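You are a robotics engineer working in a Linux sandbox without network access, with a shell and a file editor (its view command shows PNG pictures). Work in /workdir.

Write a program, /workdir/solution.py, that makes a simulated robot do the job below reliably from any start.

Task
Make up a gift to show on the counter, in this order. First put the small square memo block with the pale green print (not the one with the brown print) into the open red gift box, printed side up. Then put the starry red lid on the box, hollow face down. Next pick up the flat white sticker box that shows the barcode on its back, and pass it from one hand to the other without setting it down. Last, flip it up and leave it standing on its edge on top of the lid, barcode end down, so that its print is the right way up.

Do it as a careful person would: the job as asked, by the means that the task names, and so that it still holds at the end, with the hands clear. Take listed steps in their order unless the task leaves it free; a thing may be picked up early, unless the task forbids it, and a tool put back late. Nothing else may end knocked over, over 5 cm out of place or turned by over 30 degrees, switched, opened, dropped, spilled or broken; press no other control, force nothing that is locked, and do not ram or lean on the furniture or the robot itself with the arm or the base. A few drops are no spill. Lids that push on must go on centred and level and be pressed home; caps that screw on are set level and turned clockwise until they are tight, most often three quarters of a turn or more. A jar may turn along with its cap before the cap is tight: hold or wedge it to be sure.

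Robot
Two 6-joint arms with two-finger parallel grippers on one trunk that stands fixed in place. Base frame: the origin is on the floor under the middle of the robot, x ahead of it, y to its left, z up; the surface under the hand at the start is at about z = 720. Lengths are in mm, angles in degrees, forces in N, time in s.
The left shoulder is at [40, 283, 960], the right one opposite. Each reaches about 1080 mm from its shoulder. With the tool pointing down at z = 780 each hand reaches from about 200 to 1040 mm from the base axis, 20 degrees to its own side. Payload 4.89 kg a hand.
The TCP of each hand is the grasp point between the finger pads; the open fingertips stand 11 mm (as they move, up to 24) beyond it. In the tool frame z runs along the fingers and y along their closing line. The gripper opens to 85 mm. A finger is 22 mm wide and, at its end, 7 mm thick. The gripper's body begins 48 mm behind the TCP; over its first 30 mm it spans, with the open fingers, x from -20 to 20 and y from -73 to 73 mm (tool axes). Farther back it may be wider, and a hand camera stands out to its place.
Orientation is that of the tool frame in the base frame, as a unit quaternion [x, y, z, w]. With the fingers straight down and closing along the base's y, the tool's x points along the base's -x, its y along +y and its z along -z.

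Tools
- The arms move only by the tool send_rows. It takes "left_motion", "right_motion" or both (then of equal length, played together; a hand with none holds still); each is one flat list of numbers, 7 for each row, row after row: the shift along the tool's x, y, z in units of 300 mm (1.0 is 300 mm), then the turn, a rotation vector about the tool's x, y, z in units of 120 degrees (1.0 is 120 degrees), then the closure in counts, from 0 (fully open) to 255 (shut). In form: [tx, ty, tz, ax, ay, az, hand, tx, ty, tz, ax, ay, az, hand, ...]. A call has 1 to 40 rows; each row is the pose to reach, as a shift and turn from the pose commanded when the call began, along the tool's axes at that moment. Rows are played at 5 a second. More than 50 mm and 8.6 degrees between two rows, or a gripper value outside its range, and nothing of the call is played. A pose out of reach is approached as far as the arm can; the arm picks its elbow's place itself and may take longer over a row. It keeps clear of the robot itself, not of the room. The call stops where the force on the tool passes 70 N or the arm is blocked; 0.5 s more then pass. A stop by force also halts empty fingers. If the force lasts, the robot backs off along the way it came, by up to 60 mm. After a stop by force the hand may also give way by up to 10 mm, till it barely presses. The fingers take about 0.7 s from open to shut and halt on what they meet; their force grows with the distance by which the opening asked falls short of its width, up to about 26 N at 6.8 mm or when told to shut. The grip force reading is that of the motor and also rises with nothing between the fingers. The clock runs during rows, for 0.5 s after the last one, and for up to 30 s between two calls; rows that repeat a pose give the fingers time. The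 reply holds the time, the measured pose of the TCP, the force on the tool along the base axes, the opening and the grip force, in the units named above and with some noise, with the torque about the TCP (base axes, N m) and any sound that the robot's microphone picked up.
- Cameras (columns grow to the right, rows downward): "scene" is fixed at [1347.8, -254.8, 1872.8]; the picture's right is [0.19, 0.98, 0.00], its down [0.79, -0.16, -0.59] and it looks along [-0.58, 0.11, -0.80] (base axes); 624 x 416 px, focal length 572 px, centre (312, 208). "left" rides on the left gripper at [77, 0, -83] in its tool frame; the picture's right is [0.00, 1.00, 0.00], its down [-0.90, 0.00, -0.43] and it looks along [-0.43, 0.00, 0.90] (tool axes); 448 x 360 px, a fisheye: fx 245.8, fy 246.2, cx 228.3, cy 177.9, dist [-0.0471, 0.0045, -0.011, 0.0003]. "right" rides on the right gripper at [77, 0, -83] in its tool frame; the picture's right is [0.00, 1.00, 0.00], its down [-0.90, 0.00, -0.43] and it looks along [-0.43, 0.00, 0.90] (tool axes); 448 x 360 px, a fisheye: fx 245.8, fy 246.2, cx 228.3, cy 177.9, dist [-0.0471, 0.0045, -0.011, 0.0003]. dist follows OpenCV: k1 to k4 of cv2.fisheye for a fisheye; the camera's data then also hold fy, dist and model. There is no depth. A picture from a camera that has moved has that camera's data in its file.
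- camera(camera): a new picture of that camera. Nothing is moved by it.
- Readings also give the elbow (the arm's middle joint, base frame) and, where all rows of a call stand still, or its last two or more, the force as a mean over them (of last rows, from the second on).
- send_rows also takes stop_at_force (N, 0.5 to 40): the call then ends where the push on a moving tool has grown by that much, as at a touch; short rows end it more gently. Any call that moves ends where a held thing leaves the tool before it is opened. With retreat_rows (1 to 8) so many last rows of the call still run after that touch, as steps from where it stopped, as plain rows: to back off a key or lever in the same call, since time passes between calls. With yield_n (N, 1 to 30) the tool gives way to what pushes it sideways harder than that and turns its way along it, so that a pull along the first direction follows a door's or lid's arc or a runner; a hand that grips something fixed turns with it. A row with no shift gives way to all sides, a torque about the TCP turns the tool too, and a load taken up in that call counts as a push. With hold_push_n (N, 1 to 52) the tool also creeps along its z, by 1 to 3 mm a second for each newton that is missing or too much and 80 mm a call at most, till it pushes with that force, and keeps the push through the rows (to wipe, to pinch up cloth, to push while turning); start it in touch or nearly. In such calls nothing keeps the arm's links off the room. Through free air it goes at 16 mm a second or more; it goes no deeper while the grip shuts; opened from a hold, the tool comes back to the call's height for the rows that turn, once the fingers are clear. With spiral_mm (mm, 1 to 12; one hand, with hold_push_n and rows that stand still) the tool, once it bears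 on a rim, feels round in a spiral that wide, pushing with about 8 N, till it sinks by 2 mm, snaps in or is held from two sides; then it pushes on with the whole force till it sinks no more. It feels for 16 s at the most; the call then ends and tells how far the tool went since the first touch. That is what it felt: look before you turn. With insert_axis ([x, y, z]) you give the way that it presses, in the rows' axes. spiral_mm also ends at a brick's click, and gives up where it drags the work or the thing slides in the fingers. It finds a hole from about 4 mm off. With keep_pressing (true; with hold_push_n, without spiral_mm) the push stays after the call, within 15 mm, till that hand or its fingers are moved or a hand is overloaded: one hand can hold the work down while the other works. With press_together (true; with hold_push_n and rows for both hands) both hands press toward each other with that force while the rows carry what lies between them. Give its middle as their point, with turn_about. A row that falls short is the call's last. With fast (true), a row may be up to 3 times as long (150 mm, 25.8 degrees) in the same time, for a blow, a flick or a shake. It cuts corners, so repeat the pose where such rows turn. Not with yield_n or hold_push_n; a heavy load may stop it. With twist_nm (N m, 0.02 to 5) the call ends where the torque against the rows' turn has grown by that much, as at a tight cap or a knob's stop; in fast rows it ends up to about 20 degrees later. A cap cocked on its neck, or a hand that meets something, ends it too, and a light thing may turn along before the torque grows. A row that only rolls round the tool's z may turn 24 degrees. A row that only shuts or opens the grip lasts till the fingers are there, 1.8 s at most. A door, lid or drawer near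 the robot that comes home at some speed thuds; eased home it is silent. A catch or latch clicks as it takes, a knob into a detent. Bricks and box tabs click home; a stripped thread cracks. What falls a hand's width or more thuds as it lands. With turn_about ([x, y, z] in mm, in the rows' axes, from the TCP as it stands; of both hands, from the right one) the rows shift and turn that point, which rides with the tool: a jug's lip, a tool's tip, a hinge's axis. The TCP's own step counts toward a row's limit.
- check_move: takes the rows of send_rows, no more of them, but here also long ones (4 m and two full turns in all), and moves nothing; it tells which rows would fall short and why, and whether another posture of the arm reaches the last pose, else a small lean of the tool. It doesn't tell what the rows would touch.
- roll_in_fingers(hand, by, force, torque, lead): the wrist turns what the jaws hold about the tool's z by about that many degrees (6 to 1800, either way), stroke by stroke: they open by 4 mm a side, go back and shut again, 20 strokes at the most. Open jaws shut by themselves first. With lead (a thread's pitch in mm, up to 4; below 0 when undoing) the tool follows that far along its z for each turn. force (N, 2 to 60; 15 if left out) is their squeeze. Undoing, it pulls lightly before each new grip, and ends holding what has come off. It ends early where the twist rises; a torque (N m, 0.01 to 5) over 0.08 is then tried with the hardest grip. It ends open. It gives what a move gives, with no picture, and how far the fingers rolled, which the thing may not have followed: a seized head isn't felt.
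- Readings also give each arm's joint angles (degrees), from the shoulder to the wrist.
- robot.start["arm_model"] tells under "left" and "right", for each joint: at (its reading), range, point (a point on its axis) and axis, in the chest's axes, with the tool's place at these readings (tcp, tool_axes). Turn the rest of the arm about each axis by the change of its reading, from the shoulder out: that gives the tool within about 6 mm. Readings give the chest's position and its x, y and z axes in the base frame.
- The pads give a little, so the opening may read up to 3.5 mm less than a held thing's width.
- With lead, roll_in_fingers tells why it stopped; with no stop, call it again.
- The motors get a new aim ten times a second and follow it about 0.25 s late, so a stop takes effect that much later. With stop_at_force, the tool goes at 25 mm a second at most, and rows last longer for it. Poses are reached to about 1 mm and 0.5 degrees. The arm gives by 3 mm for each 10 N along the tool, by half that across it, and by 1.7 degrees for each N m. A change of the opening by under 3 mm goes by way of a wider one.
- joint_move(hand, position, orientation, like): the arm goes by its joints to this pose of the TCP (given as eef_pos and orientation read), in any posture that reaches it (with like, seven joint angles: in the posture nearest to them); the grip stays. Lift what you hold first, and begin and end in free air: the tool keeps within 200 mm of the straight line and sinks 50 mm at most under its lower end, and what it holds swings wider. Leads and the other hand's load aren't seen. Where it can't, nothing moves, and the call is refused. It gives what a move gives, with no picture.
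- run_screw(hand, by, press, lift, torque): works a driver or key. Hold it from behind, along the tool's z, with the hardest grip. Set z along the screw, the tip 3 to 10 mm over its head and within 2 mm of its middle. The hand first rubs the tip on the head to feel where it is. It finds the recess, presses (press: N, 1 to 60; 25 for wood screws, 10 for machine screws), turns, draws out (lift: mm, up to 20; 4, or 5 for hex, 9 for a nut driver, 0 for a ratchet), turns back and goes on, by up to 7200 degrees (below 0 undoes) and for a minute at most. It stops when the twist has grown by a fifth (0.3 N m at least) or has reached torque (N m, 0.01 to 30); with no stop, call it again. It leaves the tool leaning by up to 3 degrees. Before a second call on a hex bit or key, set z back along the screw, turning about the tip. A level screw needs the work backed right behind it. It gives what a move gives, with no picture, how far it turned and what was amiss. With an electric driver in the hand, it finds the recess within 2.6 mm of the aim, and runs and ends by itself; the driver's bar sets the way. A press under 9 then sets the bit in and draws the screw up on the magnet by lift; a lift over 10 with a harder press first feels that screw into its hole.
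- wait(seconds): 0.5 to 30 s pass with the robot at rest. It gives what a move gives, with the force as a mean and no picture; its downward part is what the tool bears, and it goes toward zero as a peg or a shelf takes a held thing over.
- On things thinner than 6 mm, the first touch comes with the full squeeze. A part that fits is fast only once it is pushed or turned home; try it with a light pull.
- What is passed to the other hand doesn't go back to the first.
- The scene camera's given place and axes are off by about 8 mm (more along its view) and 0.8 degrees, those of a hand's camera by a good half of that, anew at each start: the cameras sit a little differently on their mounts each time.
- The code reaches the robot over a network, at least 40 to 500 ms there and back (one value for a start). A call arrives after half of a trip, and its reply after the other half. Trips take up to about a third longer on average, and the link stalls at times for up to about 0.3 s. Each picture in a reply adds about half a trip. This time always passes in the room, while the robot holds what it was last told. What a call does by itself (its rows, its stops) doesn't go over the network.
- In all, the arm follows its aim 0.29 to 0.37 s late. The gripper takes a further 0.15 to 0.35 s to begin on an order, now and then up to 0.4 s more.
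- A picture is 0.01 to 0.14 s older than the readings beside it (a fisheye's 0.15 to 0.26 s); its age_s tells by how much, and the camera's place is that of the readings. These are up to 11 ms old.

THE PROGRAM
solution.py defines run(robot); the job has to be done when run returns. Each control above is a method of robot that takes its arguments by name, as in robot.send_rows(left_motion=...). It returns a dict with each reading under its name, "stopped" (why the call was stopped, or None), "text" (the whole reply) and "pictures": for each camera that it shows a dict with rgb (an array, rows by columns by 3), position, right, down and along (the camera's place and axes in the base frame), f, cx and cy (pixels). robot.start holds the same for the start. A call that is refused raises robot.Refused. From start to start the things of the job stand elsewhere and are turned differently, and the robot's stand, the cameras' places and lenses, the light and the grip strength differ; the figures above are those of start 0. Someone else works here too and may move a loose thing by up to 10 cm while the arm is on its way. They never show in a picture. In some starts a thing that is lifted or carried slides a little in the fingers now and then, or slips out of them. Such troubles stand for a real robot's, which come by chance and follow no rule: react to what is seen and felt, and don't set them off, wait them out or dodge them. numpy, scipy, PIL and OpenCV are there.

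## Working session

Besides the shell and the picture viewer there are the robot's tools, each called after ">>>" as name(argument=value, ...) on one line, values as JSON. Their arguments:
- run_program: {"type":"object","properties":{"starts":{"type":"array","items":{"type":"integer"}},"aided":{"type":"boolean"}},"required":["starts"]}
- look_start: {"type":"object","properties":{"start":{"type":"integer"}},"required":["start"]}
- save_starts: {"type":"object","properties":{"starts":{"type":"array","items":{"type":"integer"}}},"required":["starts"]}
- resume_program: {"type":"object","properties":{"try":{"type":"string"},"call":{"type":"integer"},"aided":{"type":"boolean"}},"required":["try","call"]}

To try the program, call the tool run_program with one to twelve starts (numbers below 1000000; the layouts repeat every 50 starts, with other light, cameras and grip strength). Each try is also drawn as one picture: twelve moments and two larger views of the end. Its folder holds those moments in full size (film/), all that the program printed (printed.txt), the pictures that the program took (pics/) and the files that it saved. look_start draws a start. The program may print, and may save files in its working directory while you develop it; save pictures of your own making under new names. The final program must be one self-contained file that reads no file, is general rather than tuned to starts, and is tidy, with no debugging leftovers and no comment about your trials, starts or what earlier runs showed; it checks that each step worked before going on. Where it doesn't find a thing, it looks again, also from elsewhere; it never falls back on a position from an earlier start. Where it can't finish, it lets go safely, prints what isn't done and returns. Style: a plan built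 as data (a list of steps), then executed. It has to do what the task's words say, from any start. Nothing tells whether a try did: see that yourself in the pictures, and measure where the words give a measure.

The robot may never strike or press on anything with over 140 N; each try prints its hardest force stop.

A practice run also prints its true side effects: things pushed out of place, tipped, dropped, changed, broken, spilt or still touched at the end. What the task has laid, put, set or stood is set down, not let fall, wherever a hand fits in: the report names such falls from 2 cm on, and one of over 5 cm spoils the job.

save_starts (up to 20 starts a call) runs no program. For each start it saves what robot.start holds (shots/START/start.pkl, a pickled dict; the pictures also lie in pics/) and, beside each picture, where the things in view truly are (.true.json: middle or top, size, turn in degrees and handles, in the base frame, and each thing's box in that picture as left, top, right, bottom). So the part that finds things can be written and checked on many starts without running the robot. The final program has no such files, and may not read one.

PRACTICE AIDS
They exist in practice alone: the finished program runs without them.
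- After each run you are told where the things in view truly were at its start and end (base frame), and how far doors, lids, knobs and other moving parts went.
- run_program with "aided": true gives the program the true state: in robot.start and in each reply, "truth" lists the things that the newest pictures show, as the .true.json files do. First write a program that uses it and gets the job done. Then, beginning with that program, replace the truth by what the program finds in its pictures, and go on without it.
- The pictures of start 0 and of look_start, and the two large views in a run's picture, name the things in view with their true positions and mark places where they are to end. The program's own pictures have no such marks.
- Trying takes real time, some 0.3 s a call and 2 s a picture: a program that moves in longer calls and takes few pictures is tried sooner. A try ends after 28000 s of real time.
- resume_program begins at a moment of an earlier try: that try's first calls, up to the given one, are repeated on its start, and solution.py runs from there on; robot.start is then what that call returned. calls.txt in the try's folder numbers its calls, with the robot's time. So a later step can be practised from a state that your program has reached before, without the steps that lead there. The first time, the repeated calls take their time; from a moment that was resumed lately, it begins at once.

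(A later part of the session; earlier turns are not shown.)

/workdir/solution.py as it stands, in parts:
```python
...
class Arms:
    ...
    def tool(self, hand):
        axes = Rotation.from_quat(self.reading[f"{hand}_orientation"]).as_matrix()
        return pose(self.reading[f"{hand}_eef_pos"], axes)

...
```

>>> run_program(starts=[30,31,32,33,34,35,36,37,38,39])

```text
start 30: the program ran to its end; ended at 512 s after 245 calls; force stops 0; side effects: none; picture: runs/029_start30/film.png
truly, at the start (base frame, mm): memo block middle [979.0, -72.0, 731.0], turned -33.0 degrees; red gift box top [707.0, -47.0, 721.0], turned -116.0 degrees; gift box lid middle [768.0, -273.0, 730.0], turned -135.0 degrees; red gift box middle [707.0, -47.0, 750.0], turned -116.0 degrees; winter sticker box middle [691.0, 230.0, 729.0], turned -90.0 degrees; shopping basket right handle middle [781.0, 503.0, 954.0], turned to 90.0 degrees (shut 90.0, open -12.0); parcel middle [960.0, -370.0, 755.0], turned -93.0 degrees; marker pen middle [932.0, -525.0, 729.0], turned -15.0 degrees; spray bottle trigger middle [978.0, 375.0, 945.0], turned to -0.0 degrees (shut 0.0, open 20.0); sponge middle [905.0, 370.0, 736.0]
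truly, at the end (base frame, mm): gift box lid middle [707.0, -48.0, 772.0], turned -115.0 degrees; red gift box middle [708.0, -47.0, 750.0], turned -116.0 degrees; winter sticker box middle [708.0, -46.0, 856.0], turned 64.0 degrees; shopping basket right handle middle [781.0, 503.0, 954.0], turned to 90.0 degrees (shut 90.0, open -12.0)
truly, parts that move: shopping basket right handle turns from 90 (shut) to -12 (open) degrees: 90 at the start, 90 to 90 on the way, 90 at the end; spray bottle trigger turns from 0 (shut) to 20 (open) degrees: -0 at the start, -0 to -0 on the way, -0 at the end; shopping basket left handle turns from 90 (shut) to -12 (open) degrees: 90 at the start, 90 to 90 on the way, 90 at the end; sealer arm turns from -18 (shut) to 0 (open) degrees: -18 at the start, -18 to -18 on the way, -18 at the end; sealer time dial turns from -60 (shut) to 60 (open) degrees: -60 at the start, -60 to -60 on the way, -60 at the end
put the memo block into the gift box: the memo block is not in the right hand
The gift is made up.

start 31: the program ran to its end; ended at 459 s after 233 calls; force stops 0; side effects: none; picture: runs/029_start31/film.png
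truly, at the start (base frame, mm): memo block middle [940.0, 135.0, 731.0], turned -120.0 degrees; red gift box top [754.0, 46.0, 721.0], turned 36.0 degrees; gift box lid middle [741.0, -193.0, 730.0], turned 85.0 degrees; red gift box middle [754.0, 46.0, 750.0], turned 36.0 degrees; winter sticker box middle [641.0, 280.0, 729.0], turned -90.0 degrees; shopping basket right handle middle [731.0, 553.0, 954.0], turned to 90.0 degrees (shut 90.0, open -12.0); spray bottle trigger middle [928.0, 425.0, 945.0], turned to -0.0 degrees (shut 0.0, open 20.0); sponge middle [855.0, 420.0, 736.0]; spray bottle middle [965.0, 425.0, 855.0], turned 0.0 degrees; parcel middle [910.0, -320.0, 755.0], turned -93.0 degrees
truly, at the end (base frame, mm): gift box lid middle [752.0, 46.0, 772.0], turned 36.0 degrees; red gift box middle [754.0, 46.0, 750.0], turned 36.0 degrees; winter sticker box middle [754.0, 46.0, 856.0], turned 37.0 degrees; shopping basket right handle middle [731.0, 553.0, 954.0], turned to 90.0 degrees (shut 90.0, open -12.0)
truly, parts that move: shopping basket right handle turns from 90 (shut) to -12 (open) degrees: 90 at the start, 90 to 90 on the way, 90 at the end; spray bottle trigger turns from 0 (shut) to 20 (open) degrees: -0 at the start, -0 to -0 on the way, -0 at the end; shopping basket left handle turns from 90 (shut) to -12 (open) degrees: 90 at the start, 90 to 90 on the way, 90 at the end
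put the memo block into the gift box: the left hand missed the memo block
The gift is made up.

start 32: the program ran to its end; ended at 392 s after 219 calls; force stops 0; side effects: none; picture: runs/029_start32/film.png
truly, at the start (base frame, mm): memo block middle [958.0, 93.0, 731.0], turned 44.0 degrees; red gift box top [852.0, -50.0, 721.0], turned -5.0 degrees; gift box lid middle [677.0, -328.0, 730.0], turned -164.0 degrees; red gift box middle [852.0, -50.0, 750.0], turned -5.0 degrees; winter sticker box middle [641.0, 230.0, 729.0], turned -90.0 degrees; shopping basket right handle middle [731.0, 503.0, 954.0], turned to 90.0 degrees (shut 90.0, open -12.0); spray bottle trigger middle [928.0, 375.0, 945.0], turned to -0.0 degrees (shut 0.0, open 20.0); parcel middle [910.0, -370.0, 755.0], turned -93.0 degrees; sponge middle [855.0, 370.0, 736.0]
truly, at the end (base frame, mm): gift box lid middle [852.0, -50.0, 772.0], turned 175.0 degrees; red gift box middle [852.0, -50.0, 750.0], turned -5.0 degrees; winter sticker box middle [852.0, -49.0, 856.0], turned -5.0 degrees; shopping basket right handle middle [731.0, 503.0, 954.0], turned to 90.0 degrees (shut 90.0, open -12.0); shopping basket middle [730.0, 665.0, 835.0], turned -90.0 degrees
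truly, parts that move: shopping basket right handle turns from 90 (shut) to -12 (open) degrees: 90 at the start, 90 to 90 on the way, 90 at the end; spray bottle trigger turns from 0 (shut) to 20 (open) degrees: -0 at the start, -0 to -0 on the way, -0 at the end; shopping basket left handle turns from 90 (shut) to -12 (open) degrees: 90 at the start, 90 to 90 on the way, 90 at the end; sealer arm turns from -18 (shut) to 0 (open) degrees: -18 at the start, -18 to -18 on the way, -18 at the end
The gift is made up.

start 33: the program ran to its end; ended at 422 s after 224 calls; force stops 0; side effects: none; picture: runs/029_start33/film.png
truly, at the start (base frame, mm): memo block middle [719.0, -217.0, 731.0], turned 68.0 degrees; red gift box top [654.0, -22.0, 721.0], turned -28.0 degrees; gift box lid middle [645.0, -402.0, 730.0], turned -102.0 degrees; red gift box middle [654.0, -22.0, 750.0], turned -28.0 degrees; winter sticker box middle [641.0, 230.0, 729.0], turned -90.0 degrees; shopping basket right handle middle [731.0, 503.0, 954.0], turned to 90.0 degrees (shut 90.0, open -12.0); spray bottle trigger middle [928.0, 375.0, 945.0], turned to -0.0 degrees (shut 0.0, open 20.0); sponge middle [855.0, 370.0, 736.0]; parcel middle [910.0, -370.0, 755.0], turned -93.0 degrees; spray bottle middle [965.0, 375.0, 855.0], turned 0.0 degrees
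truly, at the end (base frame, mm): gift box lid middle [653.0, -22.0, 772.0], turned -28.0 degrees; red gift box middle [654.0, -22.0, 750.0], turned -28.0 degrees; winter sticker box middle [654.0, -21.0, 856.0], turned -28.0 degrees; shopping basket right handle middle [731.0, 503.0, 954.0], turned to 90.0 degrees (shut 90.0, open -12.0); shopping basket middle [730.0, 665.0, 835.0], turned -90.0 degrees
truly, parts that move: shopping basket right handle turns from 90 (shut) to -12 (open) degrees: 90 at the start, 90 to 90 on the way, 90 at the end; spray bottle trigger turns from 0 (shut) to 20 (open) degrees: -0 at the start, -0 to -0 on the way, -0 at the end; shopping basket left handle turns from 90 (shut) to -12 (open) degrees: 90 at the start, 90 to 90 on the way, 90 at the end
The gift is made up.

start 34: the program ran to its end; ended at 523 s after 237 calls; force stops 0; side effects: none; picture: runs/029_start34/film.png
truly, at the start (base frame, mm): memo block middle [923.0, 71.0, 731.0], turned -77.0 degrees; red gift box top [660.0, 74.0, 721.0], turned -174.0 degrees; gift box lid middle [715.0, -167.0, 730.0], turned 166.0 degrees; red gift box middle [660.0, 74.0, 750.0], turned -174.0 degrees; winter sticker box middle [641.0, 280.0, 729.0], turned -90.0 degrees; shopping basket right handle middle [731.0, 553.0, 954.0], turned to 90.0 degrees (shut 90.0, open -12.0); parcel middle [910.0, -320.0, 755.0], turned -93.0 degrees; spray bottle trigger middle [928.0, 425.0, 945.0], turned to -0.0 degrees (shut 0.0, open 20.0); sponge middle [855.0, 420.0, 736.0]
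truly, at the end (base frame, mm): gift box lid middle [659.0, 66.0, 772.0], turned -174.0 degrees; red gift box middle [659.0, 66.0, 750.0], turned -174.0 degrees; winter sticker box middle [659.0, 68.0, 856.0], turned 6.0 degrees; shopping basket right handle middle [731.0, 553.0, 954.0], turned to 90.0 degrees (shut 90.0, open -12.0)
truly, parts that move: shopping basket right handle turns from 90 (shut) to -12 (open) degrees: 90 at the start, 90 to 90 on the way, 90 at the end; spray bottle trigger turns from 0 (shut) to 20 (open) degrees: -0 at the start, -0 to -0 on the way, -0 at the end; shopping basket left handle turns from 90 (shut) to -12 (open) degrees: 90 at the start, 90 to 90 on the way, 90 at the end; sealer arm turns from -18 (shut) to 0 (open) degrees: -18 at the start, -18 to -18 on the way, -18 at the end
put the memo block into the gift box: a hand met something on its way
The gift is made up.

start 35: the program ran to its end; ended at 392 s after 223 calls; force stops 0; side effects: none; picture: runs/029_start35/film.png
truly, at the start (base frame, mm): memo block middle [932.0, 61.0, 731.0], turned 30.0 degrees; red gift box top [723.0, 14.0, 721.0], turned 39.0 degrees; gift box lid middle [751.0, -367.0, 730.0], turned -26.0 degrees; red gift box middle [723.0, 14.0, 750.0], turned 39.0 degrees; winter sticker box middle [691.0, 230.0, 729.0], turned -90.0 degrees; shopping basket right handle middle [781.0, 503.0, 954.0], turned to 90.0 degrees (shut 90.0, open -12.0)
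truly, at the end (base frame, mm): gift box lid middle [724.0, 15.0, 772.0], turned 39.0 degrees; red gift box middle [724.0, 15.0, 750.0], turned 39.0 degrees; winter sticker box middle [722.0, 17.0, 856.0], turned -140.0 degrees; shopping basket right handle middle [781.0, 503.0, 954.0], turned to 90.0 degrees (shut 90.0, open -12.0)
truly, parts that move: shopping basket right handle turns from 90 (shut) to -12 (open) degrees: 90 at the start, 90 to 90 on the way, 90 at the end; spray bottle trigger turns from 0 (shut) to 20 (open) degrees: -0 at the start, -0 to -0 on the way, -0 at the end; shopping basket left handle turns from 90 (shut) to -12 (open) degrees: 90 at the start, 90 to 90 on the way, 90 at the end
The gift is made up.

start 36: the program ran to its end; ended at 418 s after 224 calls; force stops 0; side effects: none; picture: runs/029_start36/film.png
truly, at the start (base frame, mm): memo block middle [783.0, -30.0, 731.0], turned 76.0 degrees; red gift box top [730.0, 116.0, 721.0], turned 103.0 degrees; gift box lid middle [721.0, -321.0, 730.0], turned 63.0 degrees; red gift box middle [730.0, 116.0, 750.0], turned 103.0 degrees; winter sticker box middle [691.0, 280.0, 729.0], turned -90.0 degrees; shopping basket right handle middle [781.0, 553.0, 954.0], turned to 90.0 degrees (shut 90.0, open -12.0); spray bottle trigger middle [978.0, 425.0, 945.0], turned to -0.0 degrees (shut 0.0, open 20.0); sponge middle [905.0, 420.0, 736.0]; parcel middle [960.0, -320.0, 755.0], turned -93.0 degrees; spray bottle middle [1015.0, 425.0, 855.0], turned 0.0 degrees
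truly, at the end (base frame, mm): gift box lid middle [729.0, 116.0, 772.0], turned 104.0 degrees; red gift box middle [730.0, 116.0, 750.0], turned 104.0 degrees; winter sticker box middle [733.0, 117.0, 856.0], turned 104.0 degrees; shopping basket right handle middle [781.0, 553.0, 954.0], turned to 90.0 degrees (shut 90.0, open -12.0)
truly, parts that move: shopping basket right handle turns from 90 (shut) to -12 (open) degrees: 90 at the start, 90 to 90 on the way, 90 at the end; spray bottle trigger turns from 0 (shut) to 20 (open) degrees: -0 at the start, -0 to -0 on the way, -0 at the end; shopping basket left handle turns from 90 (shut) to -12 (open) degrees: 90 at the start, 90 to 90 on the way, 90 at the end
The gift is made up.

start 37: the program ran to its end; ended at 485 s after 238 calls; force stops 0; side effects: none; picture: runs/029_start37/film.png
truly, at the start (base frame, mm): memo block middle [891.0, 70.0, 731.0], turned 180.0 degrees; red gift box top [677.0, 40.0, 721.0], turned 88.0 degrees; gift box lid middle [592.0, -347.0, 730.0], turned -46.0 degrees; red gift box middle [677.0, 40.0, 750.0], turned 88.0 degrees; winter sticker box middle [591.0, 230.0, 729.0], turned -90.0 degrees; shopping basket right handle middle [681.0, 503.0, 954.0], turned to 90.0 degrees (shut 90.0, open -12.0); parcel middle [860.0, -370.0, 755.0], turned -93.0 degrees; spray bottle trigger middle [878.0, 375.0, 945.0], turned to -0.0 degrees (shut 0.0, open 20.0); sponge middle [805.0, 370.0, 736.0]; marker pen middle [832.0, -525.0, 729.0], turned -15.0 degrees; shopping basket middle [680.0, 665.0, 835.0], turned -90.0 degrees; spray bottle middle [915.0, 375.0, 855.0], turned 0.0 degrees; pen pot middle [950.0, -528.0, 769.0], turned -90.0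 degrees
truly, at the end (base frame, mm): gift box lid middle [676.0, 41.0, 772.0], turned -91.0 degrees; red gift box middle [677.0, 40.0, 750.0], turned 88.0 degrees; winter sticker box middle [679.0, 41.0, 856.0], turned 88.0 degrees; shopping basket right handle middle [681.0, 503.0, 954.0], turned to 90.0 degrees (shut 90.0, open -12.0); shopping basket middle [680.0, 665.0, 835.0], turned -90.0 degrees
truly, parts that move: shopping basket right handle turns from 90 (shut) to -12 (open) degrees: 90 at the start, 90 to 90 on the way, 90 at the end; spray bottle trigger turns from 0 (shut) to 20 (open) degrees: -0 at the start, -0 to -0 on the way, -0 at the end; shopping basket left handle turns from 90 (shut) to -12 (open) degrees: 90 at the start, 90 to 90 on the way, 90 at the end
put the memo block into the gift box: the right hand missed the memo block
The gift is made up.

start 38: the program ran to its end; ended at 529 s after 274 calls; force stops 0; side effects: none; picture: runs/029_start38/film.png
truly, at the start (base frame, mm): memo block middle [842.0, -196.0, 731.0], turned 64.0 degrees; red gift box top [732.0, -50.0, 721.0], turned -15.0 degrees; gift box lid middle [751.0, -397.0, 730.0], turned 92.0 degrees; red gift box middle [732.0, -50.0, 750.0], turned -15.0 degrees; winter sticker box middle [641.0, 230.0, 729.0], turned -90.0 degrees; parcel middle [910.0, -370.0, 755.0], turned -93.0 degrees; marker pen middle [882.0, -525.0, 729.0], turned -15.0 degrees; pen pot middle [1000.0, -528.0, 769.0], turned -90.0 degrees; shopping basket right handle middle [731.0, 503.0, 954.0], turned to 90.0 degrees (shut 90.0, open -12.0)
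truly, at the end (base frame, mm): red gift box top [732.0, -11.0, 721.0], turned -35.0 degrees; gift box lid middle [731.0, -9.0, 772.0], turned 145.0 degrees; red gift box middle [732.0, -11.0, 750.0], turned -35.0 degrees; winter sticker box middle [732.0, -8.0, 856.0], turned -35.0 degrees; shopping basket right handle middle [731.0, 503.0, 954.0], turned to 90.0 degrees (shut 90.0, open -12.0); shopping basket middle [730.0, 665.0, 835.0], turned -90.0 degrees
truly, parts that move: shopping basket right handle turns from 90 (shut) to -12 (open) degrees: 90 at the start, 90 to 90 on the way, 90 at the end; spray bottle trigger turns from 0 (shut) to 20 (open) degrees: -0 at the start, -0 to -0 on the way, -0 at the end; shopping basket left handle turns from 90 (shut) to -12 (open) degrees: 90 at the start, 90 to 90 on the way, 90 at the end
pick up the sticker box: the sticker box is not where it was
The gift is made up.

start 39: the program ran to its end; ended at 566 s after 280 calls; force stops 0; side effects: none; picture: runs/029_start39/film.png
truly, at the start (base frame, mm): memo block middle [783.0, -25.0, 731.0], turned 171.0 degrees; red gift box top [774.0, 128.0, 721.0], turned -5.0 degrees; gift box lid middle [625.0, -323.0, 730.0], turned -101.0 degrees; red gift box middle [774.0, 128.0, 750.0], turned -5.0 degrees; winter sticker box middle [591.0, 230.0, 729.0], turned -90.0 degrees; shopping basket right handle middle [681.0, 503.0, 954.0], turned to 90.0 degrees (shut 90.0, open -12.0); spray bottle trigger middle [878.0, 375.0, 945.0], turned to -0.0 degrees (shut 0.0, open 20.0); sponge middle [805.0, 370.0, 736.0]; spray bottle middle [915.0, 375.0, 855.0], turned 0.0 degrees; parcel middle [860.0, -370.0, 755.0], turned -93.0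 degrees; shopping basket middle [680.0, 665.0, 835.0], turned -90.0 degrees
truly, at the end (base frame, mm): red gift box top [776.0, 169.0, 721.0], turned -24.0 degrees; gift box lid middle [776.0, 170.0, 772.0], turned -24.0 degrees; red gift box middle [776.0, 169.0, 750.0], turned -24.0 degrees; winter sticker box middle [777.0, 170.0, 856.0], turned -24.0 degrees; shopping basket right handle middle [681.0, 503.0, 954.0], turned to 90.0 degrees (shut 90.0, open -12.0); shopping basket middle [680.0, 665.0, 835.0], turned -90.0 degrees
truly, parts that move: shopping basket right handle turns from 90 (shut) to -12 (open) degrees: 90 at the start, 90 to 90 on the way, 90 at the end; spray bottle trigger turns from 0 (shut) to 20 (open) degrees: -0 at the start, -0 to -0 on the way, -0 at the end; shopping basket left handle turns from 90 (shut) to -12 (open) degrees: 90 at the start, 90 to 90 on the way, 90 at the end
put the memo block into the gift box: stopped in row 10 (left hand): the held thing left the tool; the commanded pose is now the measured one
The gift is made up.
```

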